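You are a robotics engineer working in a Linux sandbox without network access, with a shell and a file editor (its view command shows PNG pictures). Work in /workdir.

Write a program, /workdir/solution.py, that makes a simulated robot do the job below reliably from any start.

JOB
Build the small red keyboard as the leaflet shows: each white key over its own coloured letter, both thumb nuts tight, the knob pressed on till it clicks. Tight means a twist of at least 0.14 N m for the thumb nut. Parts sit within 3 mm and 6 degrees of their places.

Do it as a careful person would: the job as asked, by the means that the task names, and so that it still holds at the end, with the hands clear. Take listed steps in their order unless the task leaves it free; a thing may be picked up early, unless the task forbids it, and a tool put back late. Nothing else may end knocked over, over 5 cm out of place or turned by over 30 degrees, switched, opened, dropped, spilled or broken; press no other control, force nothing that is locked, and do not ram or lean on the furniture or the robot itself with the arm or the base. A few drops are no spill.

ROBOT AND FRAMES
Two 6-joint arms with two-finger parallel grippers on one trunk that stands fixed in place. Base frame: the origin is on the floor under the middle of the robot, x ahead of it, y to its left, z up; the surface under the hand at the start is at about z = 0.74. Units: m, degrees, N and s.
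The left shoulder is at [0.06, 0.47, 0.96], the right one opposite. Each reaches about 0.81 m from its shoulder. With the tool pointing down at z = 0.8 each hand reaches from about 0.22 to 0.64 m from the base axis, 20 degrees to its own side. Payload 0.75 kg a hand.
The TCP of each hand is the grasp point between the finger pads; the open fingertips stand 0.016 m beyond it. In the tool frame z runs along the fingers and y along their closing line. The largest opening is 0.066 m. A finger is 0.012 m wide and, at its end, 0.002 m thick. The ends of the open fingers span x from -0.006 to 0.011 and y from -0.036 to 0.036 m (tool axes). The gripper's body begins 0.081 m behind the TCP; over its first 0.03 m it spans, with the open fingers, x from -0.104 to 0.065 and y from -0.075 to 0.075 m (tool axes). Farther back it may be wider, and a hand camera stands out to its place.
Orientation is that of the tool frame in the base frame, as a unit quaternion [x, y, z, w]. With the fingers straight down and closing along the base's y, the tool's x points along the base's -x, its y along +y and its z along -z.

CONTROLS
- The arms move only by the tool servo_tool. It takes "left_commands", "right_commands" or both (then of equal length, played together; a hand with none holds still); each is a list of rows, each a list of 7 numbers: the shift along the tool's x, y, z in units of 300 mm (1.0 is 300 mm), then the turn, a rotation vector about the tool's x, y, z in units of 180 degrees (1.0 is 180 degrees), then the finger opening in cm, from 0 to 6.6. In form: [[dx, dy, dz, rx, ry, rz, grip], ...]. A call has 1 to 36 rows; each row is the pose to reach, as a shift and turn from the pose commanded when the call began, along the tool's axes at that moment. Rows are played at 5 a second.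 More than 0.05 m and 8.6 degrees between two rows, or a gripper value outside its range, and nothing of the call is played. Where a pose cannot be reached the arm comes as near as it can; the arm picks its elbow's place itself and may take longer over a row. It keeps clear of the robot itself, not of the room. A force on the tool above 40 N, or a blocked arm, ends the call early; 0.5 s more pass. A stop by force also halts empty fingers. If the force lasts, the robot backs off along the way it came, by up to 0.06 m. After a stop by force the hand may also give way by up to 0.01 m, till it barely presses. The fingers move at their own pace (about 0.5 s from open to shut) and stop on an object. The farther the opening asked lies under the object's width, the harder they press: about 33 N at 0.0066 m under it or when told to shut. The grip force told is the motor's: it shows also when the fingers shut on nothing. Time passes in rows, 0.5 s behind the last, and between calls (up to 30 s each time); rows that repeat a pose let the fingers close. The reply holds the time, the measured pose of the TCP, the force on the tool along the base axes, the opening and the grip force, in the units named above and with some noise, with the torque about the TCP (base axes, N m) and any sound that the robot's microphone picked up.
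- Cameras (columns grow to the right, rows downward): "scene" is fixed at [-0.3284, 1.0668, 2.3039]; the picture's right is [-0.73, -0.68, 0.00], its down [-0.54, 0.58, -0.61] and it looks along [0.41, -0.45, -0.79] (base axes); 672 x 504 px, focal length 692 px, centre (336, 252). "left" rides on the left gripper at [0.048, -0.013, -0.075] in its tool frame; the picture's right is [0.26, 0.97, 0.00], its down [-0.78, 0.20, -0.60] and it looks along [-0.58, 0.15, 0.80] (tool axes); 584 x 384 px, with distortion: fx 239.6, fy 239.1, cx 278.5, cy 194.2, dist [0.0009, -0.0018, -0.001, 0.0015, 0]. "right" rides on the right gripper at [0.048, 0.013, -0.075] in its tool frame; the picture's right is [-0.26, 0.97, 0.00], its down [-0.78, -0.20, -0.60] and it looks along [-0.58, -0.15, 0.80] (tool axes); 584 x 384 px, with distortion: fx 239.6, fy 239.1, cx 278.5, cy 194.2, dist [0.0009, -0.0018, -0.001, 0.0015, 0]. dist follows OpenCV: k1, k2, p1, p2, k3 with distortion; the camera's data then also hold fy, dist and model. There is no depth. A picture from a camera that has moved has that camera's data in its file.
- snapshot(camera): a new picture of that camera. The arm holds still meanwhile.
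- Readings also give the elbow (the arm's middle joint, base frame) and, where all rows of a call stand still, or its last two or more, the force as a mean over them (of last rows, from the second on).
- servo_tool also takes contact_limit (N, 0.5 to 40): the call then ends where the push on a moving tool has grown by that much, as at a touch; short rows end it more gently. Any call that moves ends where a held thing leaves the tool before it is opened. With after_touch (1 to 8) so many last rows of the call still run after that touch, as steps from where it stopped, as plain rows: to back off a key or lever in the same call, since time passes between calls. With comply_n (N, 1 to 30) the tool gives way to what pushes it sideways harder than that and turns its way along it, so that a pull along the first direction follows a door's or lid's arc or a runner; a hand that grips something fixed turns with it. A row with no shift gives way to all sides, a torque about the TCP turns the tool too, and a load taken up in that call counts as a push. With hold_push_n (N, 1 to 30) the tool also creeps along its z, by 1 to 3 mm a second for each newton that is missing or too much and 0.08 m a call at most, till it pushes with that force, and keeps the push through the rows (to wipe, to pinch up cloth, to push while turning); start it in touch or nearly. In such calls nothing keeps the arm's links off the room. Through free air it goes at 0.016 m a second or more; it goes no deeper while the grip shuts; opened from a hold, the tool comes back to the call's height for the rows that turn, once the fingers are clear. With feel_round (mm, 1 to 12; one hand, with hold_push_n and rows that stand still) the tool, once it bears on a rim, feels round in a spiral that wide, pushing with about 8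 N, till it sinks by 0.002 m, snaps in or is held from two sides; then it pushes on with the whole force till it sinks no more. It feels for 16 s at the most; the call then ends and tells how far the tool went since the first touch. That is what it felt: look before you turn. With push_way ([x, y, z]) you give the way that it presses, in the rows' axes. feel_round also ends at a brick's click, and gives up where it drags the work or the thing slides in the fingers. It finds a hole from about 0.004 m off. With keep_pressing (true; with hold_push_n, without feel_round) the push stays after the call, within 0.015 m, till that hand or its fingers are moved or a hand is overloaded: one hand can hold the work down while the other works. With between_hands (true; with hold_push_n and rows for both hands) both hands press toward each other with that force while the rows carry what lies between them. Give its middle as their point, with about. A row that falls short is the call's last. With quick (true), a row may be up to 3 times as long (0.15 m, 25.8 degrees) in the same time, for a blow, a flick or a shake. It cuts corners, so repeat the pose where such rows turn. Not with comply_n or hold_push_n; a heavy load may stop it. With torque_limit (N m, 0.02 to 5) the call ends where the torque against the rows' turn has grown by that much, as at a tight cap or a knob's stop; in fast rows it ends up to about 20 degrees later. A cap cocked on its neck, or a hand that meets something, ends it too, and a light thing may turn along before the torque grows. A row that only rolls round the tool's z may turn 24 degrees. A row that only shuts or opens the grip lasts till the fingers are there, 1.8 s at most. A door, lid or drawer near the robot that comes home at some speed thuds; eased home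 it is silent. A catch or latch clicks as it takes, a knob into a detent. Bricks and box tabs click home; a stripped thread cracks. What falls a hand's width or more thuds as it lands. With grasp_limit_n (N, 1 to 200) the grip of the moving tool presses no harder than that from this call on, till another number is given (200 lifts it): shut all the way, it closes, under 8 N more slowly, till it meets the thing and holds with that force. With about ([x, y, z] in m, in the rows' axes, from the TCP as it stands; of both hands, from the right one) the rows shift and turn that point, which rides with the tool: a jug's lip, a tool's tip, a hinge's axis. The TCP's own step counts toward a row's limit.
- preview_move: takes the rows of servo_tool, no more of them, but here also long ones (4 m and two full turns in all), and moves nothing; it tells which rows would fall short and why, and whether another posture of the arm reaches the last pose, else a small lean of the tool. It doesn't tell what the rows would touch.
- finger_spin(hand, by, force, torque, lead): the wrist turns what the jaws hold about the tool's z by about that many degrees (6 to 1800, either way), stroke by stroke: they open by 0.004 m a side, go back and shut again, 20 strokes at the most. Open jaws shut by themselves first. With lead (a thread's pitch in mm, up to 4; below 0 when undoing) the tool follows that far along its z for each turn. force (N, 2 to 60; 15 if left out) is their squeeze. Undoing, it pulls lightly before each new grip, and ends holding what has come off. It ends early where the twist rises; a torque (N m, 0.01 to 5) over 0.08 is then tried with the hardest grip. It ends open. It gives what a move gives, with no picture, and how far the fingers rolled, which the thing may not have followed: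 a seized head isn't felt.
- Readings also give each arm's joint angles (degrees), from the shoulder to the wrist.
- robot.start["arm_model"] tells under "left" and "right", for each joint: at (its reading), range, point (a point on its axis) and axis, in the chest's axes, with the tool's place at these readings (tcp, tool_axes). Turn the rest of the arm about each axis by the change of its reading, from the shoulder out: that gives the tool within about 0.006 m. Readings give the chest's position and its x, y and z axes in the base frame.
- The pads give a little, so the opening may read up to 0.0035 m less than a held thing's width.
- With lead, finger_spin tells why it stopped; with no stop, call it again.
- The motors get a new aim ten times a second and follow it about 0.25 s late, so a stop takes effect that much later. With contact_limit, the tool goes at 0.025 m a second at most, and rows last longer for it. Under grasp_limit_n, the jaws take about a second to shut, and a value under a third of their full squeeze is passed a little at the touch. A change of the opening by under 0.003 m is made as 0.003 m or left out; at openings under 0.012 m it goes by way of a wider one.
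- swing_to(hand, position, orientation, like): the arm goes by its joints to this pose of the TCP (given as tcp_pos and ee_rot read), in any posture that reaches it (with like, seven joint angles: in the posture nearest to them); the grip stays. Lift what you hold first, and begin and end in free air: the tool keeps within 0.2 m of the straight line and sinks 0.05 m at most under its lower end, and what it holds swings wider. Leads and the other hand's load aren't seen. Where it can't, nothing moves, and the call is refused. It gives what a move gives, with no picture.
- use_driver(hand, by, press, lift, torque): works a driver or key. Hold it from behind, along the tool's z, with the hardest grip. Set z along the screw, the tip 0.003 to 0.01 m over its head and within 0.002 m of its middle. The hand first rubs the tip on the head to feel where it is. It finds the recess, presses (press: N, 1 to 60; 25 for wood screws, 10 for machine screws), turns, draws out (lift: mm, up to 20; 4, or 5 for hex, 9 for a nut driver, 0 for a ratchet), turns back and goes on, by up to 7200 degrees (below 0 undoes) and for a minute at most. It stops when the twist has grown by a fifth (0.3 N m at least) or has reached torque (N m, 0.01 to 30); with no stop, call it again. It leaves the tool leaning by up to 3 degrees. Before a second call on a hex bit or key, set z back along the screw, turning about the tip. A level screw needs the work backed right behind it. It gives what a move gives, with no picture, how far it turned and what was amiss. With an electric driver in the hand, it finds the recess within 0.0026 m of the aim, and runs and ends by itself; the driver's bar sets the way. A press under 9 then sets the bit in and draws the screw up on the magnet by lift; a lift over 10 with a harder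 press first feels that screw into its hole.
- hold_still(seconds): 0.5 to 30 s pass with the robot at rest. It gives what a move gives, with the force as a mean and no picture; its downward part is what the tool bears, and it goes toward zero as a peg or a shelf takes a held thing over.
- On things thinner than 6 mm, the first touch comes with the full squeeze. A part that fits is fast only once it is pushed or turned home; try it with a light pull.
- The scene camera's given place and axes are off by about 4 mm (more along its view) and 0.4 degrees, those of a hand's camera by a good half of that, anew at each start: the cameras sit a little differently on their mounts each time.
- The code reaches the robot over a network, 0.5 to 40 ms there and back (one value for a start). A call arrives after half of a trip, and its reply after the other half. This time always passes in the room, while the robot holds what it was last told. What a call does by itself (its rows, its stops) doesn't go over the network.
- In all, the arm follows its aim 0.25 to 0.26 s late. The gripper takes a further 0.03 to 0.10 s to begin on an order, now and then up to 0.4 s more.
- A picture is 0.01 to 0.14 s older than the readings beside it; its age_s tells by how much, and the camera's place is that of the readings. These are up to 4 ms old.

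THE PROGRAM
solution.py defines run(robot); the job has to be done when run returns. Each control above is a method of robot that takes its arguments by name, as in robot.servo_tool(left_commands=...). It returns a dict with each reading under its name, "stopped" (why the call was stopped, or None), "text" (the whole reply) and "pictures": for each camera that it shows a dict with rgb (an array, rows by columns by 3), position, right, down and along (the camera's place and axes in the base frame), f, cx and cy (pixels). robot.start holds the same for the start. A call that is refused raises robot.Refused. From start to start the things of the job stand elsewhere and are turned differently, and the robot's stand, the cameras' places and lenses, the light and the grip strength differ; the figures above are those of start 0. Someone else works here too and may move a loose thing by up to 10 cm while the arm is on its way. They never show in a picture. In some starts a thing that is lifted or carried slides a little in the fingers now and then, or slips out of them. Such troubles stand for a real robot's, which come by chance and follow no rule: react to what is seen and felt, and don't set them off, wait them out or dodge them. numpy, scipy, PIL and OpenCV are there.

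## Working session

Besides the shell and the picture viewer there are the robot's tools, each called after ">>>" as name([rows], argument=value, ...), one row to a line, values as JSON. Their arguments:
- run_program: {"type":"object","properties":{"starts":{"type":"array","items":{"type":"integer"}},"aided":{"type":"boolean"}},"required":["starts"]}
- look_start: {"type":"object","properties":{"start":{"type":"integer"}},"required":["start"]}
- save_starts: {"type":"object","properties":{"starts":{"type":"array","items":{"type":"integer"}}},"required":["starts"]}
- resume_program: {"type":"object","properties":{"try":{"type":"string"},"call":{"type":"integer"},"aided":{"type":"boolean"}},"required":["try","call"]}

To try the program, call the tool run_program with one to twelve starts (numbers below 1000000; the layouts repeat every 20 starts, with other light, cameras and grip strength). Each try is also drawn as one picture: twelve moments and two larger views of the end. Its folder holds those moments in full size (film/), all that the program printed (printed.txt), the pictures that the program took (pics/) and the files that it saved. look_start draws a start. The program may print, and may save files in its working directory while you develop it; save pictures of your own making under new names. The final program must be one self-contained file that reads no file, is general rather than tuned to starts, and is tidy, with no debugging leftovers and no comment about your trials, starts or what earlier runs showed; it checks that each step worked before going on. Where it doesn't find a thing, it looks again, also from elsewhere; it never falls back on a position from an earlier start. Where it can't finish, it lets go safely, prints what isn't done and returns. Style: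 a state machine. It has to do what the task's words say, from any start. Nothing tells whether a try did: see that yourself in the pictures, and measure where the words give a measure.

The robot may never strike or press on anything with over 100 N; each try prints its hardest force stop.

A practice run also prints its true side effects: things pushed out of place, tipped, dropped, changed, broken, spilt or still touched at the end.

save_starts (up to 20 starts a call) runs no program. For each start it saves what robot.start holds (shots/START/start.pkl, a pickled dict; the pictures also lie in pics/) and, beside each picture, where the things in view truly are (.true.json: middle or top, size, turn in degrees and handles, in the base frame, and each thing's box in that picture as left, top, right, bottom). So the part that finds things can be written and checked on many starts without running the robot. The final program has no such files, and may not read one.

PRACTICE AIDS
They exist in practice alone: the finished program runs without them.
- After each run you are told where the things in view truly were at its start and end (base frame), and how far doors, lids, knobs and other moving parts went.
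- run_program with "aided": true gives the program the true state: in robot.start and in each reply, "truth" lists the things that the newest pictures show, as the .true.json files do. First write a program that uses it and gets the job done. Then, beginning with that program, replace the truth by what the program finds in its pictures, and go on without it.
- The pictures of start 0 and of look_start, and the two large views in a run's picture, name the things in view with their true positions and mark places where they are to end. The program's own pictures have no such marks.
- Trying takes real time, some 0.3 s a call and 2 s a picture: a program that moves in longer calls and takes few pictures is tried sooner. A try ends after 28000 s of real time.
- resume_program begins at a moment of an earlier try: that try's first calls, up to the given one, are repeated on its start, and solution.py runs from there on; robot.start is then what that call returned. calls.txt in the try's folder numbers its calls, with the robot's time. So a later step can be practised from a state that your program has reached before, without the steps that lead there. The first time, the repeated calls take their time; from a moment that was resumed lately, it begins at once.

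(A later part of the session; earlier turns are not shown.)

```bash
cd /workdir; wc -l src/*.py; cat src/10_geometry.py src/20_shapes.py src/25_parts.py
```

```text
  105 src/10_geometry.py
  125 src/20_shapes.py
   94 src/25_parts.py
  179 src/40_vision.py
  109 src/45_search.py
  169 src/47_detect.py
  255 src/50_arm.py
   45 src/55_calibration.py
  199 src/60_bench.py
  235 src/70_planner.py
  403 src/80_builder.py
 1918 total
from collections import Counter
from contextlib import suppress
from functools import cached_property
from itertools import product

import cv2
import numpy as np
from scipy import ndimage
from scipy.optimize import least_squares
from scipy.spatial import ConvexHull
from scipy.spatial.distance import cdist
from scipy.spatial.transform import Rotation

# ---------------------------------------------------------------------------
# Geometry. Lengths are in mm; a pose is a 4 x 4 matrix.
# ---------------------------------------------------------------------------

X, Y, Z = np.eye(3)


def unit(v):
    return v / np.maximum(np.linalg.norm(v, axis=-1, keepdims=True), 1e-12)


def rotation(vector):
    return cv2.Rodrigues(np.asarray(vector, float))[0]


def rotation_vector(matrix):
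    return Rotation.from_matrix(matrix[:3, :3]).as_rotvec()


def pose(turned=np.eye(3), at=(0, 0, 0)):
    result = np.eye(4)
    result[:3, :3], result[:3, 3] = turned[:3, :3], at
    return result


def shift(x=0.0, y=0.0, z=0.0):
    return pose(at=(x, y, z))


def turn(axis, degrees):
    return pose(rotation(np.asarray(axis) * np.radians(degrees)))


def turned_onto(a, b):
    """The shortest turn that brings one direction onto another."""
    return turn(unit(np.cross(a + 1e-6 * np.array([1, 2, 3]), b)), degrees_between(a, b))


def inverse(T):
    return pose(T[:3, :3].T, -T[:3, :3].T @ T[:3, 3])


def apply(T, points):
    return np.asarray(points, float) @ T[:3, :3].T + T[:3, 3]


def apply_each(poses, points):
    return np.asarray(points, float) @ poses[:, :3, :3].swapaxes(1, 2) + poses[:, None, :3, 3]


def from_twist(twist):
    return pose(rotation(twist[3:]), twist[:3])


def to_twist(T):
    return np.r_[T[:3, 3], rotation_vector(T)]


def degrees_between(a, b):
    return np.degrees(np.arccos(np.clip(unit(a) @ unit(b), -1, 1)))


def heading(v):
    return np.degrees(np.arctan2(v[1], v[0]))


def wrapped(degrees):
    return (degrees + 180) % 360 - 180


def apart(A, B):
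    """Distance and angle between two poses."""
    twist = to_twist(inverse(A) @ B)
    return np.linalg.norm(twist[:3]), np.degrees(np.linalg.norm(twist[3:]))


def between(A, B, share):
    return A @ from_twist(share * to_twist(inverse(A) @ B))


def carried(information, T):
    """Information on a pose, as it bears on a frame that rides with it at T."""
    R = T[:3, :3]
    adjoint = np.block([[R, np.cross(T[:3, 3], R.T).T], [np.zeros((3, 3)), R]])
    return adjoint.T @ information @ adjoint


def stiffness(mm, degrees):
    """Information matrix of a pose known to within these deviations along and about its axes."""
    return np.diag(1 / np.r_[np.broadcast_to(mm, 3), np.radians(np.broadcast_to(degrees, 3))] ** 2)


# ---------------------------------------------------------------------------
# Shapes: bodies made of convex pieces, with points along their edges.
# ---------------------------------------------------------------------------

PAINTS = {
    'table': (85, 85, 68), 'board': (150, 110, 65), 'finger': (45, 42, 40), 'hole': (20, 16, 12), 'ivory': (205, 190, 165),
    'ebony': (38, 33, 29), 'sheen': (110, 82, 55), 'walnut': (105, 66, 42), 'lacquer': (135, 40, 30), 'felt': (42, 62, 42),
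    'brass': (135, 90, 18), 'steel': (110, 95, 80),
    'C': (170, 40, 36), 'D': (205, 100, 36), 'E': (220, 170, 45), 'F': (75, 140, 55),
    'G': (45, 140, 125), 'A': (55, 85, 150), 'B': (125, 65, 135), "C'": (205, 115, 125),
}
PAINT_INDEX = {name: i for i, name in enumerate(PAINTS)}
PAINT_COLOURS = np.array(list(PAINTS.values()), float)
GLOSS = np.array([80.0 * (name in ('ebony', 'brass')) for name in PAINTS])
EDGE_SPACING = 2.5


class Piece:
    """A convex solid between two rings of corners, both counter-clockwise seen from the upper one."""

    def __init__(self, lower, upper, paint, round_=False, edges='all'):
        self.lower, self.upper = np.asarray(lower, float), np.asarray(upper, float)
        self.paint, self.round, self.edges = paint, round_, edges
        self.corners = np.vstack([self.lower, self.upper])
        planes = ConvexHull(self.corners).equations
        self.planes = planes[np.unique(planes.round(4) + 0.0, axis=0, return_index=True)[1]]
        self.middle = self.corners.mean(0)
        self.radius = np.linalg.norm(self.corners - self.middle, axis=1).max()

    def moved(self, T):
        return Piece(apply(T, self.lower), apply(T, self.upper), self.paint, self.round, self.edges)

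    def edge_points(self):
        """Rows of point, direction, the normals of both faces, whether it shows only as outline, length, size."""
        if self.edges is None:
            return []
        low, up = self.lower, self.upper
        next_low, next_up = np.roll(low, -1, 0), np.roll(up, -1, 0)
        sides = unit(np.cross(next_up - low, up - next_low))
        top, bottom = unit(np.cross(up, next_up).sum(0)), -unit(np.cross(low, next_low).sum(0))
        lines = []
        for i, side in enumerate(sides):
            lines.append((up[i], next_up[i], top, side if self.edges == 'all' else top, False))
            if self.edges == 'all':
                lines += [(low[i], next_low[i], bottom, side, False), (low[i], up[i], sides[i - 1], side, self.round)]
        rows = []
        for a, b, one, other, outline in lines:
            length = np.linalg.norm(b - a)
            count = int(length / EDGE_SPACING + 0.73) or 1
            rows += [np.r_[a + (b - a) * (k + 0.5) / count, (b - a) / length, one, other, outline, length / count,
                           self.radius] for k in range(count)]
        return rows


def rectangle(x0, x1, y0, y1, z):
    return [(x0, y0, z), (x1, y0, z), (x1, y1, z), (x0, y1, z)]


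def circle(x, y, z, radius, sides):
    angles = np.arange(sides) * 2 * np.pi / sides
    radius = radius / np.cos(np.pi / sides)
    return np.c_[x + radius * np.cos(angles), y + radius * np.sin(angles), np.full(sides, z)]


def box(x0, x1, y0, y1, z0, z1, paint, edges='all'):
    return Piece(rectangle(x0, x1, y0, y1, z0), rectangle(x0, x1, y0, y1, z1), paint, edges=edges)


def cone(x, y, z0, z1, r0, r1, paint, sides=24):
    return Piece(circle(x, y, z0, r0, sides), circle(x, y, z1, r1, sides), paint, round_=True)


def spot(x, y, z, radius, paint, sides=20):
    """A flat round mark on a level face."""
    return Piece(circle(x, y, z - 0.1, radius, sides), circle(x, y, z + 0.03, radius, sides), paint, edges='top')


def square_spot(x, y, z, half, paint):
    return box(x - half, x + half, y - half, y + half, z - 0.1, z + 0.03, paint, edges='top')


class Body:
    """Pieces that make one thing; relief is how far below its top its outline is best looked for."""

    def __init__(self, pieces, relief=2.0):
        self.pieces, self.relief, self.paint = pieces, relief, pieces[0].paint
        rows = np.array([row for piece in self.pieces for row in piece.edge_points()]).reshape(-1, 15)
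        self.points, self.directions = rows[:, 0:3], rows[:, 3:6]
        self.normals = rows[:, 6:12].reshape(-1, 2, 3)
        self.outline, self.lengths, self.tiny = rows[:, 12] > 0, rows[:, 13], rows[:, 14] < 2
        self.corners = np.vstack([piece.corners for piece in self.pieces])
        self.low, self.high = self.corners.min(0), self.corners.max(0)
        self.centre = (self.low + self.high) / 2
        self.core = self.points - 3.5 * unit(self.normals.sum(1))
        self.middles = np.array([piece.middle for piece in self.pieces])
        self.radii = np.array([piece.radius for piece in self.pieces])

    def depth_inside(self, points):
        """How deep points (in the body's frame) lie in it; negative outside."""
        return np.max([-(points @ p.planes[:, :3].T + p.planes[:, 3]).max(1) for p in self.pieces], axis=0)


def cast(origin, rays, scene):
    """Follow unit rays into a list of (body, pose). Gives distance, paint, normal and the body's index."""
    distance, paint = np.full(len(rays), np.inf), np.zeros(len(rays), int)
    normal, owner = np.zeros((len(rays), 3)), np.full(len(rays), -1)
    for index, (body, T) in enumerate(scene):
        start, ways = apply(inverse(T), origin), rays @ T[:3, :3]
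        offsets = body.middles - start
        near = (offsets ** 2).sum(1)[:, None] - (offsets @ ways.T) ** 2 < body.radii[:, None] ** 2
        for piece, chosen in zip(body.pieces, near):
            chosen = np.flatnonzero(chosen)
            if not len(chosen):
                continue
            slope = ways[chosen] @ piece.planes[:, :3].T + 1e-12
            reach = -(piece.planes[:, :3] @ start + piece.planes[:, 3]) / slope
            entering = np.where(slope < 0, reach, -np.inf)
            face, entry = entering.argmax(1), entering.max(1)
            hit = (entry > 0) & (entry < np.where(slope > 0, reach, np.inf).min(1)) & (entry < distance[chosen])
            chosen = chosen[hit]
            distance[chosen], paint[chosen], owner[chosen] = entry[hit], PAINT_INDEX[piece.paint], index
            normal[chosen] = piece.planes[face[hit], :3] @ T[:3, :3].T
    return distance, paint, normal, owner


# ---------------------------------------------------------------------------
# The kit. In the case's frame x runs along the key row, y to the rear and z up
# from the table. A part's frame has the same axes when the part is in place.
# ---------------------------------------------------------------------------

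TABLE, BOARD = 740.0, 6.0
BED, DECK = 15.5, 35.7
PIN_ROW, STUD_SPAN, SHAFT = 36.5, 108.0, (50.0, 75.5)
NOTES = ('C', 'D', 'E', 'F', 'G', 'A', 'B', "C'")
WHITE_PLACES = dict(zip(NOTES, (np.arange(8) - 3.5) * 23.5))
BLACK_PLACES = (-73.1, -44.4, -2.6, 23.5, 49.6)
HEAD = 11.1
TAILS = {'C': (-HEAD, 1.8), 'D': (-7.1, 7.1), 'E': (-1.8, HEAD), 'F': (-HEAD, 1.8),
         'G': (-7.1, 4.45), 'A': (-4.45, 7.1), 'B': (-1.8, HEAD), "C'": (-HEAD, HEAD)}


def case_body():
    pieces = [box(-119.5, 119.5, -97.2, 97.2, 0, 15.1, 'lacquer', edges=None),
              box(-95.2, 95.2, -89.5, 49.5, 14, BED, 'felt', edges=None),
              box(-95.25, 95.25, -97.2, -89.5, 14, 21, 'lacquer'),
              box(-95.25, 95.25, 49.5, 97.1, 14, DECK, 'lacquer'),
              box(-119.15, -95.25, -97.2, 96.3, 15.1, DECK, 'walnut'),
              box(95.25, 119.15, -97.2, 96.3, 15.1, DECK, 'walnut'),
              cone(*SHAFT, 39, 48.2, 2.9, 2.9, 'steel', 12),
              Piece(circle(0, 0, DECK, 5.45, 6), circle(0, 0, 39, 5.45, 6), 'steel').moved(shift(*SHAFT) @ turn(Z, 30))]
    pieces += [cone(x, PIN_ROW, DECK, 57.5, 2.4, 2.4, 'steel', 12) for x in (-STUD_SPAN, STUD_SPAN)]
    pieces += [spot(x, -73.6, BED, 8.6, note) for note, x in WHITE_PLACES.items()]
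    pieces += [spot(-84.1 + 5.02 * i, 61.35 + 5.02 * j, 35.9, 1.2, 'hole', 6) for i in range(10) for j in range(6)]
    return Body(pieces, relief=28)


def white_key_body(note):
    left, right = TAILS[note]
    return Body([box(-HEAD, HEAD, -67.5, -19.5, 0, 20, 'ivory'), box(left, right, -19.5, 67.5, 0, 20, 'ivory'),
                 spot(0, -53.5, 20, 8.5, note), square_spot((left + right) / 2, 56.5, 20, 1.9, 'hole')])


def black_key_body():
    return Body([box(-5.7, 5.7, -42.6, 42.2, 0, 20, 'ebony'), square_spot(0, 31.5, 20, 1.9, 'hole'),
                 Piece(rectangle(-5.7, 5.7, -42.6, 18.6, 20), rectangle(-5.15, 5.15, -37, 18.6, 31.1), 'ebony')], relief=3)


def rail_body():
    return Body([box(-10.8, 10.8, -118.9, 118.9, 0, 14, 'walnut')]
                + [spot(0, y, 14, 2.95, 'hole', 12) for y in (-STUD_SPAN, STUD_SPAN)])


def nut_body():
    return Body([cone(0, 0, 3.1, 13, 11.4, 11.4, 'brass'), cone(0, 0, 0, 3.1, 4.7, 4.7, 'brass', 12),
                 spot(0, 0, 13, 2.45, 'hole', 12)], relief=4)


def knob_body():
    return Body([cone(0, 0, 2, 19.6, 10.4, 9.5, 'ivory'), cone(0, 0, 0, 2, 12.9, 12.9, 'ivory')], relief=7)


BODIES = {'case': case_body(), 'board': Body([box(-145, 145, -102.2, 102.2, 1, BOARD, 'board')], relief=0),
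          'black': black_key_body(), 'rail': rail_body(), 'nut': nut_body(), 'knob': knob_body(),
          **{note: white_key_body(note) for note in NOTES}}

ROUND = ('nut', 'knob')


class Thing:
    """Something on the table, and where it is believed to be; a built-in part has a seat in the case."""

    def __init__(self, kind, T):
        self.kind, self.pose, self.seat = kind, T, None

    @property
    def body(self):
        return BODIES[self.kind]

    @property
    def middle(self):
        return apply(self.pose, self.body.centre)

    @property
    def top(self):
        return apply(self.pose, self.body.corners)[:, 2].max()

    def overlaps(self, other):
        return any(a.body.depth_inside(apply(inverse(a.pose) @ b.pose, b.body.core)).max() > 0
                   for a, b in ((self, other), (other, self)))


def scene_of(things):
    return [(thing.body, thing.pose) for thing in things]


def levelled(T):
    return shift(*T[:2, 3], TABLE) @ turn(Z, heading(T[:3, 0]))
```

```bash
cd /workdir; cat src/40_vision.py
```

```text
# ---------------------------------------------------------------------------
# Vision: a body's pose is fitted to the edges that a picture shows.
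# ---------------------------------------------------------------------------

OPPONENT = np.array([[0.33, 0.33, 0.33], [0.7, -0.7, 0.0], [0.4, 0.4, -0.8]])
PROFILE_STEP = 0.5
SCATTER = np.vstack([np.zeros(6), np.random.default_rng(0).normal(size=(47, 6))])


def tone(rgb):
    """Log brightness, redness and yellowness; their differences depend little on light and colour cast."""
    return np.log(np.maximum(rgb, 0) + 12.0) @ OPPONENT.T


class Picture:
    """A picture with its camera's pose and the things that hide a part of it."""

    def __init__(self, data, camera, hidden=()):
        self.rgb = np.asarray(data['rgb'], np.float32)
        self.size = np.array(self.rgb.shape[1::-1])
        self.focal = np.array([data['f'], data.get('fy', data['f'])], float)
        self.centre = np.array([data['cx'], data['cy']], float)
        self.distortion = np.array(data.get('dist', np.zeros(5)), float)
        self.camera, self.hidden, self.mask = camera, list(hidden), None

    @property
    def eye(self):
        return self.camera[:3, 3]

    def bent(self, flat):
        k1, k2, p1, p2, k3 = self.distortion
        x, y = np.clip(flat[..., 0], -2, 2), np.clip(flat[..., 1], -2, 2)
        r2 = x * x + y * y
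        radial = r2 * (k1 + r2 * (k2 + r2 * k3))
        return np.stack([x * radial + 2 * p1 * x * y + p2 * (r2 + 2 * x * x),
                         y * radial + 2 * p2 * x * y + p1 * (r2 + 2 * y * y)], -1)

    def project(self, points):
        local = (points - self.eye) @ self.camera[:3, :3]
        flat = local[..., :2] / np.maximum(local[..., 2:], 1e-3)
        return (flat + self.bent(flat)) * self.focal + self.centre

    def rays(self, pixels):
        flat = (pixels - self.centre) / self.focal
        flat = flat - self.bent(flat)
        return unit(np.concatenate([flat, np.ones_like(flat[..., :1])], -1) @ self.camera[:3, :3].T)

    def inside(self, pixels, margin=3):
        return ((pixels > margin) & (pixels < self.size - 1 - margin)).all(-1)

    def drawn(self, pixels, scene):
        """What a two-dimensional array of pixels should show; glossy black mirrors the ground at a slant."""
        rays = self.rays(pixels).reshape(-1, 3)
        distance, paint, normal, owner = cast(self.eye, rays, list(scene) + self.hidden)
        slanting = (paint == PAINT_INDEX['ebony']) & (normal[:, 2] < 0.5) & ((normal * rays).sum(1) > -0.5)
        paint = np.where(slanting, PAINT_INDEX['sheen'], paint)
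        return [a.reshape(pixels.shape[:2] + a.shape[1:]) for a in (distance, paint, normal, owner)]

    def clear(self):
        """At a quarter of the size: 1 where the hand leaves the view free."""
        if self.mask is None:
            pixels = 4.0 * np.stack(np.meshgrid(*map(np.arange, self.size // 4)), -1)
            self.mask = np.float32(self.drawn(pixels, [])[3] < 0)
        return self.mask

    def colours(self, pixels, image=None):
        """Colours at a two-dimensional array of pixels."""
        return cv2.remap(self.rgb if image is None else image, pixels.astype(np.float32), None,
                         cv2.INTER_CUBIC, borderMode=cv2.BORDER_REPLICATE)


class Edges:
    """The points on a body's edges that should show in a picture, and the edges seen near each of them."""

    def __init__(self, picture, body, T, others, reach):
        self.picture = picture
        self.choose(body, T, others, reach)
        if len(self.points):
            self.search(reach)

    def choose(self, body, T, others, reach):
        picture = self.picture
        points = apply(T, body.points)
        sight = points - picture.eye
        facing = np.einsum('nkj,nj->nk', body.normals @ T[:3, :3].T, sight) < 0
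        pixels = picture.project(points)
        along = (picture.project(points + 0.1 * body.directions @ T[:3, :3].T) - pixels) / 0.1
        distinct = ~body.tiny | (reach <= np.maximum(3, 3 * picture.focal[0] / np.linalg.norm(sight, axis=1)))
        showing = np.where(body.outline, facing.sum(1) == 1, facing.any(1)) & distinct
        index = np.flatnonzero(showing & picture.inside(pixels))
        across = unit(along[index])[:, ::-1] * (1, -1)
        probes = pixels[index, None] + np.array([0, -1.3, 1.3, -4, 4])[:, None] * across[:, None]
        distance, paint, normal, owner = picture.drawn(probes, [(body, T)] + list(others))
        own_distance = np.linalg.norm(sight[index], axis=1)
        covered = (owner > 0) & (distance < own_distance[:, None] - 3)
        same_paint = paint[:, 1] == paint[:, 2]
        folded = (normal[:, 1] * normal[:, 2]).sum(1) < 0.9
        keep = ((distance[:, 0] > own_distance - 1) & ~covered.any(1) & (~same_paint | folded)
                & (owner[:, 1:3] == 0).any(1))
        self.index = index[keep]
        self.points, self.pixels, self.across = body.points[self.index], pixels[self.index], across[keep]
        self.paints, self.rising = paint[keep, 1:3], normal[keep, 1:3, 2:].clip(0)
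        spacing = np.linalg.norm(along[self.index], axis=1) * body.lengths[self.index]
        mirrored = (self.paints == PAINT_INDEX['sheen']).any(1) & (self.paints != PAINT_INDEX['ebony']).all(1)
        self.weight = np.minimum(1, spacing / 4) * np.where(same_paint[keep] | mirrored, 0.25, 1.0)

    def search(self, reach):
        steps = np.arange(-reach - 4, reach + 4.1, PROFILE_STEP)
        line = self.pixels[:, None] + steps[:, None] * self.across[:, None]
        beside = self.across[:, None, ::-1] * (1, -1)
        profile = np.mean([self.picture.colours(line + k * beside) for k in (-1, 0, 1)], axis=0)
        slope = ndimage.gaussian_filter1d(profile, 1.4, axis=1, order=1, mode='nearest') / PROFILE_STEP
        size = np.linalg.norm(slope, axis=2)
        sharp = slope - 0.8 * ndimage.gaussian_filter1d(profile, 5, axis=1, order=1, mode='nearest') / PROFILE_STEP
        change = (sharp / (ndimage.gaussian_filter1d(profile, 3, axis=1) + 20)) @ OPPONENT.T
        likeness = 0
        bare = self.paints[..., None] == 0
        for ground, glare in product(('table', 'board'), (0, 1)):
            colours = PAINT_COLOURS[self.paints] * (0.6 + 0.4 * self.rising) + glare * GLOSS[self.paints, None] * self.rising
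            contrast = np.diff(tone(np.where(bare, 0.85 * np.array(PAINTS[ground]), colours)), axis=1)
            agreement = np.clip(0.4 + (unit(change) * unit(contrast)).sum(2), 0.05, 1)
            agreement = np.where(np.linalg.norm(contrast, axis=2) > 0.3, agreement, 0.7)
            likeness = np.maximum(likeness, agreement * (1 - 0.4 * glare))
        strength = (change ** 2).sum(2)
        strength = likeness * strength / (strength + 0.035 ** 2)
        before, here, after = size[:, :-2], size[:, 1:-1], size[:, 2:]
        peak = (here > before) & (here >= after) & (np.abs(steps[1:-1]) <= reach)
        peak &= here > 0.4 * ndimage.maximum_filter1d(size, 11, axis=1)[:, 1:-1]
        strength = np.where(peak & self.picture.inside(line[:, 1:-1], 1), strength[:, 1:-1], 0)
        place = steps[1:-1] + PROFILE_STEP * np.clip(0.5 * (before - after) / (before + after - 2 * here - 1e-9), -1, 1)
        best = np.argsort(-strength, axis=1)[:, :4]
        self.places, self.strengths = np.take_along_axis(place, best, 1), np.take_along_axis(strength, best, 1)

    def jacobian(self, T):
        """Pixels across each edge for a twist of the body in its own frame."""
        to_camera = inverse(self.picture.camera) @ T
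        local = apply(to_camera, self.points)
        scaled = self.across * self.picture.focal / local[:, 2:]
        gradient = np.c_[scaled, -(scaled * local[:, :2]).sum(1) / local[:, 2]] @ to_camera[:3, :3]
        return np.c_[gradient, np.cross(self.points, gradient)]


class Fit:
    """A fitted pose; score is the share of the expected edges that were found, extent their amount."""

    def __init__(self, T, information=np.zeros((6, 6)), score=0.0, extent=0.0):
        self.pose, self.information, self.score, self.extent = T, information, score, extent


def attraction(off, strengths, spread):
    """For each point: how far off its likely edge lies (pixels), and how sure that edge is."""
    chance = strengths * np.exp(-0.5 * (off / spread) ** 2)
    total = chance.sum(-1)
    return (chance * off).sum(-1) / (total + 1e-12), total / (total + 0.15)


def fit(pictures, body, guess, prior, others=(), reach=10):
    """Fit a body's pose within reach pixels of a guess; prior is the information on its lying there."""
    T = guess
    for reach, draws in ((reach, SCATTER), (5, SCATTER[:16]), (3, SCATTER[:1])):
        views = [view for view in (Edges(picture, body, T, others, reach) for picture in pictures) if len(view.points)]
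        if not views:
            return Fit(guess)
        J, weight, places, strengths = map(np.concatenate, zip(*(
            (view.jacobian(T), view.weight, view.places, view.strengths) for view in views)))
        squares, strayed = (J[:, :, None] * J[:, None]).reshape(-1, 36), to_twist(inverse(guess) @ T)
        leeway = prior + (weight @ squares).reshape(6, 6) / weight.sum() / (reach / 3) ** 2
        twists = draws @ np.linalg.inv(np.linalg.cholesky(leeway))
        for spread in np.geomspace(max(reach / 4, 1), 0.8, 9):
            miss, sure = attraction(places - (twists @ J.T)[..., None], strengths, spread)
            trust = weight * sure / (0.5 + 0.5 * spread) ** 2
            information = (trust @ squares).reshape(-1, 6, 6)
            pull = (trust * miss) @ J - (twists + strayed) @ prior
            twists = twists + np.linalg.solve(information + prior, pull[..., None])[..., 0]
        best = np.argmax(sure @ weight - 0.5 * ((twists + strayed) @ prior * (twists + strayed)).sum(1))
        T = T @ from_twist(twists[best])
    return Fit(T, information[best], sure[best] @ weight / weight.sum(), weight.sum())
```

```bash
cd /workdir; cat src/80_builder.py
```

```text
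# ---------------------------------------------------------------------------
# The job, as a state machine: each state is a method that gives the next one.
# ---------------------------------------------------------------------------

class Step:
    """A part's seat in the case's frame and the holes that lead it there.

    At `over` the seat the holes are just clear of their pins; the fingertips have to stay `tips` over it.
    """

    def __init__(self, name, kind, seat, holes, over, tips=0.0):
        self.name, self.kind, self.seat, self.holes, self.over, self.tips = name, kind, seat, holes, over, tips


STEPS = (
    [Step(f'white key {note}', note, shift(x, -20, BED), [(sum(TAILS[note]) / 2, 56.5, 0), (0, -35.5, 0)], 22.5, 22)
     for note, x in WHITE_PLACES.items()]
    + [Step(f'black key {number}', 'black', shift(x, 5, BED), [(0, 31.5, 0), (0, -26.5, 0)], 22.5, 22.5)
       for number, x in enumerate(BLACK_PLACES, 1)]
    + [Step('rail', 'rail', shift(0, PIN_ROW, DECK) @ turn(Z, 90), [(0, STUD_SPAN, 0), (0, -STUD_SPAN, 0)], 26, 13)]
    + [Step(f'{side} thumb nut', 'nut', shift(x, PIN_ROW, DECK + 14), [(0, 0, 0)], 11.3)
       for side, x in (('left', -STUD_SPAN), ('right', STUD_SPAN))]
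    + [Step('knob', 'knob', shift(*SHAFT, 39.5), [(0, 0, 0)], 11.3)])

PADS, IN_HAND = shift(z=12), stiffness([3, 0.7, 3], [2, 4, 1.2])
ON_PINS = stiffness([0.2, 0.3, 4], [3, 0.4, 0.25])
WOUND_BACK, STROKE, THREAD, TIGHT, TOO_TIGHT = 125.0, 285.0, 5.0, 0.15, 0.45
TROUBLES_PER_STEP, SEARCHES = 14, 6


class Builder:
    def __init__(self, robot):
        self.robot, self.bench, self.steps = robot, Bench(robot), list(STEPS)
        self.part = self.plan = self.origin = self.focus = self.yaw = None
        self.pictures, self.failed, self.troubles, self.misses, self.searches = [], [], 0, 0, 0
        self.resume = self.calibrate

    def run(self):
        state = self.calibrate
        while state:
            try:
                state = state()
            except (Trouble, self.robot.Refused) as trouble:
                self.troubles += 1
                print(f'{state.__name__}: {trouble}')
                state = self.recover if self.troubles < TROUBLES_PER_STEP + 4 else None
        print('Not done: ' + ', '.join(step.name for step in self.steps) if self.steps else 'The keyboard is built.')

    @property
    def step(self):
        return self.steps[0]

    # Getting to know the bench

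    def calibrate(self):
        bench = self.bench
        if not bench.sightings:
            bench.sight_case(bench.left.look())
        for arm in bench.arms:
            for picture in bench.tour(arm, CASE_VIEWS[arm.side]):
                bench.sight_case(picture)
            if sum(sighting.picture.arm is arm for sighting in bench.sightings) < 2:
                raise Trouble(f'the {arm.side} camera does not make out the case')
        self.resume = self.survey
        return self.survey

    def survey(self):
        bench = self.bench
        areas = bench.side_areas(0)
        bench.sight_keys(areas)
        bench.take_stock(areas, False)
        bench.find_boards(areas)
        bench.take_stock(areas, True)
        self.resume = self.draw_near
        return self.draw_near

    def draw_near(self):
        """Pull the case by its front lip if the left arm cannot get over its far stud."""
        bench, arm = self.bench, self.bench.left
        far_stud = shift(STUD_SPAN, PIN_ROW, 100) @ DOWN
        pull = next((pull for pull in range(44) if arm.chain.spare_reach(bench.case.pose @ shift(y=-pull) @ far_stud) > 12), 44)
        self.resume = self.choose
        if pull:
            lip = bench.case.pose @ shift(0, -93.35, BED + 1.5) @ turn(Z, 180) @ DOWN @ shift(*-TIP)
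            arm.opening = 24
            bench.travel(arm, shift(z=30) @ lip)
            arm.settle(shift(z=8) @ lip, [TIP], 1)
            arm.move(lip, pace=3, learn=0)
            arm.grip(0)
            arm.move(shift(*-pull * bench.case.pose[:3, 1]) @ lip, pace=3, learn=0)
            arm.relax()
            arm.grip(20)
            bench.find_case_again()
        return self.choose

    def search(self):
        """Look for missing parts: near where one was last, then everywhere, and again from other sides."""
        bench = self.bench
        if self.searches == SEARCHES:
            print(f'{self.step.name}: not found')
            return self.finish
        yaw = (0, 60, -60)[self.searches // 2]
        if self.searches % 2 == 0 and self.focus is not None:
            arm, centre = bench.nearest_arm(self.focus), np.r_[self.focus[:2], TABLE + 15]
            pictures = [bench.look_at(arm, centre + (x, y, 0), yaw + more, 10, 220)
                        for x, y, more in ((-50, 0, 0), (40, 60, 30), (40, -60, -30))]
            areas = [(pictures, centre, 150)]
        else:
            areas = bench.side_areas(yaw)
            bench.find_boards(areas)
        self.searches += 1
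        for area in areas:
            bench.revise(*area)
        for toppled in (False, True):
            bench.take_stock(areas, toppled)
        return self.choose

    # Fetching a part

    def plan_for(self, part):
        return Planner(self.bench, part, self.step.seat, self.failed).best()

    def choose(self):
        if not self.steps or self.troubles >= TROUBLES_PER_STEP:
            return self.finish
        parts = [thing for thing in self.bench.loose if thing.kind == self.step.kind]
        for self.part in sorted(parts, key=lambda part: (part is not self.part, -part.middle[1])):
            self.plan = self.plan_for(self.part)
            if self.plan:
                return self.inspect
        if parts:
            self.focus = parts[0].middle
            print(f'{self.step.name}: no way to grip it')
        return self.search

    def forget_part(self):
        self.focus = self.part.middle
        self.bench.things.remove(self.part)
        return self.search

    def inspect(self):
        """Look at the part from near by, and plan anew from what is seen."""
        bench, part, arm = self.bench, self.part, self.plan.arm
        arm.opening = FULLY_OPEN
        self.pictures = []
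        for yaw, tilt in ((0, 5), (70, 15)):
            self.pictures.append(bench.look_at(arm, part.middle, yaw, tilt, 175))
            found = best_reading(self.pictures, part, bench.scene(part), True)
            if found.score > (CONVINCING if part.kind in ROUND else 0.55) and upright(found.pose):
                break
        if found.score < BELIEVABLE:
            bench.doubted.append(part)
            return self.forget_part()
        part.pose = found.pose
        for other in bench.loose:
            if other is not part and np.linalg.norm(other.middle - part.middle) < 90:
                found = best_reading(self.pictures, other, bench.scene(other), False)
                other.pose = found.pose if found.score > 0.5 else other.pose
        self.plan = self.plan_for(part)
        return self.pick if self.plan else self.choose

    def pick(self):
        bench, part, arm, grasp = self.bench, self.part, self.plan.arm, self.plan.grasp
        part.pose = part.pose @ self.plan.symmetry
        tips = apply(part.pose @ grasp.tool, TIP)
        clear = Relief(bench.case.middle, bench.scene()).highest(tips, grasp.opening / 2 + 12) - tips[2] + 5
        arm.opening = grasp.opening
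        bench.travel(arm, shift(z=max(clear + 12, HOVER)) @ part.pose @ grasp.tool)
        found = fit_part([arm.look()], part.kind, part.pose, bench.scene(part), stiffness([3, 3, 1], [0.7, 0.7, 1.5]))
        if found.score < 0.3:
            bench.rise(arm)
            self.failed.append(grasp)
            return self.forget_part()
        part.pose = found.pose
        goal = part.pose @ grasp.tool
        self.failed.append(grasp)
        arm.settle(shift(z=clear) @ goal, [TIP], 0.7)
        arm.move(goal, pace=3, learn=0.8)
        if arm.tool[2, 3] > goal[2, 3] + 1.5:
            arm.move(goal, pace=1, learn=0)
        if arm.tool[2, 3] > goal[2, 3] + 3:
            raise Trouble('the fingers do not get down beside the part')
        arm.grip(0, grasp_limit_n=200)
        if not -4 < arm.gap - grasp.width < 7:
            raise Trouble('the fingers have not closed on the part')
        self.failed.pop()
        self.origin, self.misses = part.pose, 0
        arm.load, arm.held = part, inverse(grasp.tool)
        arm.held[[0, 2], 3] = (inverse(arm.tool) @ part.pose)[[0, 2], 3]
        arm.move(shift(z=clear + 5) @ arm.tool, pace=6)
        return self.align if self.plan.rest is None else self.set_down

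    def see_load(self, arm):
        """Find from a new picture how the part sits in the fingers; tells whether it could be made out."""
        picture, part = arm.look(), arm.load
        self.pictures = [picture]

        def fitted(along=0.0, deeper=0.0, pitch=0.0):
            in_pads = shift(along, 0, deeper) @ turn(Y, pitch) @ inverse(PADS) @ arm.held
            return fit([picture], part.body, picture.tool @ PADS @ in_pads, carried(IN_HAND, in_pads), self.bench.scene(part), 20)

        found = fitted()
        if found.score < 0.68:
            slid = [fitted(*slide) for slide in product((-8, 0, 8), (0, 6), range(-40, 41, 10))]
            found = max([found] + slid, key=lambda other: other.score * min(1, other.extent / 25) + 0.05 * (other is found))
        if found.score > 0.5:
            arm.held, part.pose = inverse(picture.tool) @ found.pose, found.pose
        return found.score > 0.5

    def let_go(self, arm, slack):
        arm.load = None
        arm.grip(arm.gap + 2 * slack)

    def set_down(self):
        """Lay the held part down, with the fingertips clear of the ground."""
        bench, arm, part, rest = self.bench, self.plan.arm, self.part, self.plan.rest
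        planned = rest @ self.plan.grasp.tool
        bench.travel(arm, bench.raised(arm, planned, HOVER + 10))
        self.see_load(arm)
        goal = rest @ inverse(arm.held) if arm.reaches(rest @ inverse(arm.held)) else planned
        lowest = apply(goal, np.vstack([apply(arm.held, part.body.corners), TIP + 2 * Z]))[:, 2].min()
        goal = shift(z=apply(rest, part.body.corners)[:, 2].min() - lowest + 0.3) @ goal
        arm.move(bench.raised(arm, goal, 25), pace=8)
        with suppress(Stopped):
            arm.move(goal, pace=3, learn=0)
        self.let_go(arm, (self.plan.grasp.opening - self.plan.grasp.width) / 2)
        part.pose, self.troubles = rest, self.troubles + 1
        arm.move(bench.raised(arm, arm.tool, part.top - apply(arm.tool, TIP)[2] + 8), pace=5)
        return self.choose

    # Building a part in

    def goal(self, height):
        """The tool's pose that holds the part so far over its seat."""
        arm = self.bench.left
        T = self.bench.case.pose @ shift(z=height) @ self.step.seat
        if self.step.kind in ROUND:
            T = T @ turn(Z, self.yaw)
        return T @ inverse(arm.held)

    def align(self):
        """Bring the held part to rest just over its pins."""
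        bench, arm, step = self.bench, self.bench.left, self.step
        if step.kind in ROUND:
            self.yaw = 0.0
            T = self.goal(step.over)
            self.yaw = wrapped(heading(arm.rolled(T, WOUND_BACK - 70)[:3, 0]) - heading(T[:3, 0]))
        bench.travel(arm, self.goal(step.over + 14))
        if not self.see_load(arm) or degrees_between(arm.held[:3, 2], -Z) > (7 if step.kind in ROUND else 12):
            raise Trouble('the part does not sit in the fingers as it should')
        if not bench.follow_case(self.pictures[0]):
            bench.find_case_again()
            raise Trouble('the case was not where it had been')
        arm.settle(self.goal(step.over), apply(arm.held, step.holes), 0.45)
        return {'nut': self.thread, 'knob': self.press}.get(step.kind, self.insert)

    def off_seat(self, height=0.0):
        """How far the worst of the part's holes is beside and above a place over its seat."""
        seat = self.bench.case.pose @ shift(z=height) @ self.step.seat
        off = apply(self.part.pose, self.step.holes) - apply(seat, self.step.holes)
        return np.linalg.norm(off[:, :2], axis=1).max(), off[:, 2].max()

    def see_on_pins(self, height, within):
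        if not self.see_load(self.bench.left) or max(self.off_seat(height)) > within:
            raise Trouble('the part has not gone onto its pins')

    def withdraw(self):
        arm = self.bench.left
        arm.move(self.bench.raised(arm, arm.tool, 25), pace=6)
        return self.check

    def insert(self):
        arm = self.bench.left
        height = max(1.0, self.step.tips - apply(inverse(arm.held), TIP)[2])
        arm.move(self.goal(height), pace=1.6, learn=0)
        self.see_on_pins(height, 3.5)
        self.let_go(arm, 3)
        self.part.pose = self.bench.case.pose @ self.step.seat
        return self.withdraw

    def seen_in_seat(self, within):
        """Look whether the part sits on its pins, at most so far over its seat."""
        bench, arm, part = self.bench, self.bench.left, self.part
        arm.opening = FULLY_OPEN
        self.pictures = []
        for yaw in (-60, 50) if part.kind in NOTES + ('black',) else (0, 50):
            self.pictures.append(bench.look_at(arm, part.middle, yaw, 10, 170))
            bench.follow_case(self.pictures[-1])
            found = fit(self.pictures, part.body, bench.case.pose @ self.step.seat, ON_PINS, bench.scene(part), 14)
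            part.pose = found.pose
            if found.score > 0.5 and max(self.off_seat()) < within:
                return True
        return False

    def check(self):
        if not self.seen_in_seat(3):
            raise Trouble('the part does not sit in its seat')
        self.part.seat = self.steps.pop(0).seat
        self.bench.place_case(self.bench.case.pose)
        self.failed, self.troubles, self.searches, self.resume = [], 0, 0, self.choose
        return self.choose

    def press(self):
        """Push the knob onto its shaft till it clicks."""
        arm = self.bench.left
        arm.move(self.goal(6.5), pace=1, learn=0)
        clicked = any(arm.push(force) for force in (10, 16, 22))
        arm.relax()
        self.see_load(arm)
        if not clicked and self.off_seat()[1] > 1.5:
            raise Trouble('the knob has not clicked')
        self.let_go(arm, 6)
        return self.withdraw

    # The thumb nuts

    def stroke(self, start, degrees, pace, torque):
        """Grip the nut with the last joint at start, turn it and let go; tells whether the twist rose by so much."""
        arm = self.bench.left
        arm.roll_to(start)
        arm.grip(0)
        stopped = arm.gap > 17 and not arm.roll(degrees, pace, torque_limit=torque)
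        if arm.gap < 17:
            raise Trouble('the nut is not between the fingers')
        arm.relax()
        arm.grip(34)
        return stopped

    def round_nut(self, height):
        """The tool's pose round the nut, when that is so far over its seat."""
        nut = self.bench.case.pose @ shift(z=height) @ self.step.seat
        return self.bench.left.rolled(nut @ shift(z=4.5) @ DOWN @ shift(*-TIP), WOUND_BACK)

    def thread(self):
        """Set the nut on its stud, turn it backwards to let it drop in, and give it the first turn."""
        arm = self.bench.left
        arm.move(self.goal(THREAD - 1), pace=1, learn=0)
        arm.roll(-70, 6)
        self.see_on_pins(THREAD, 2.2)
        arm.load, self.part.seat, self.resume = None, self.step.seat, self.find_nut
        self.stroke(np.degrees(arm.joints[5]), STROKE, 8.2, 0.1)
        arm.roll_to(WOUND_BACK)
        arm.move(self.round_nut(THREAD - 1), pace=3, learn=0)
        return self.run_down

    def find_nut(self):
        """Look whether the nut is on its stud, and bring the open fingers round it again."""
        arm = self.bench.left
        self.bench.find_case_again()
        if not self.seen_in_seat(THREAD + 3):
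            self.resume = self.choose
            return self.forget_part()
        goal, arm.opening = self.round_nut(np.clip(self.off_seat()[1], 0, THREAD)), 44
        self.bench.travel(arm, shift(z=25) @ goal)
        arm.settle(shift(z=12) @ goal, [TIP], 0.8)
        arm.move(goal, pace=3, learn=0)
        return self.run_down

    def run_down(self):
        """Spin the nut down its stud till the twist rises."""
        if not any(self.stroke(WOUND_BACK, STROKE, 8.2, 0.07) for _ in range(11)):
            raise Trouble('the nut does not come to a stop')
        return self.tighten

    def tighten(self):
        """Turn the nut in short strokes till the pads slip, and try its twist.

        The hand springs back after a stop, so a plain stroke comes last.
        """
        start = np.clip(np.degrees(self.bench.left.joints[5]), -80, 80)
        for side in (45, -45, 45):
            self.stroke(start + side, 18, 1.5, TOO_TIGHT)
        if not self.stroke(start - 45, 24, 1.5, TIGHT):
            raise Trouble('the nut is not tight yet')
        self.stroke(start + 45, 14, 1.5, TOO_TIGHT)
        return self.withdraw

    # Ending

    def recover(self):
        """After a trouble: get clear, and go on with what is still in the hand or look what has become of it."""
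        bench, giving_up = self.bench, self.troubles >= TROUBLES_PER_STEP
        for arm in bench.arms:
            lost = arm.load and arm.gap < EMPTY_GAP
            if lost or (not arm.load and arm.opening == 0):
                self.let_go(arm, 5)
            bench.rise(arm)
            if lost:
                return self.forget_part()
            if arm.load:
                self.misses += 1
                if self.misses > (1 if self.plan.rest is None else 2) or giving_up:
                    self.plan.rest = self.origin
                return self.align if self.plan.rest is None else self.set_down
        return self.finish if giving_up else self.resume

    def finish(self):
        for arm in self.bench.arms:
            self.bench.park(arm)


def run(robot):
    Builder(robot).run()
```

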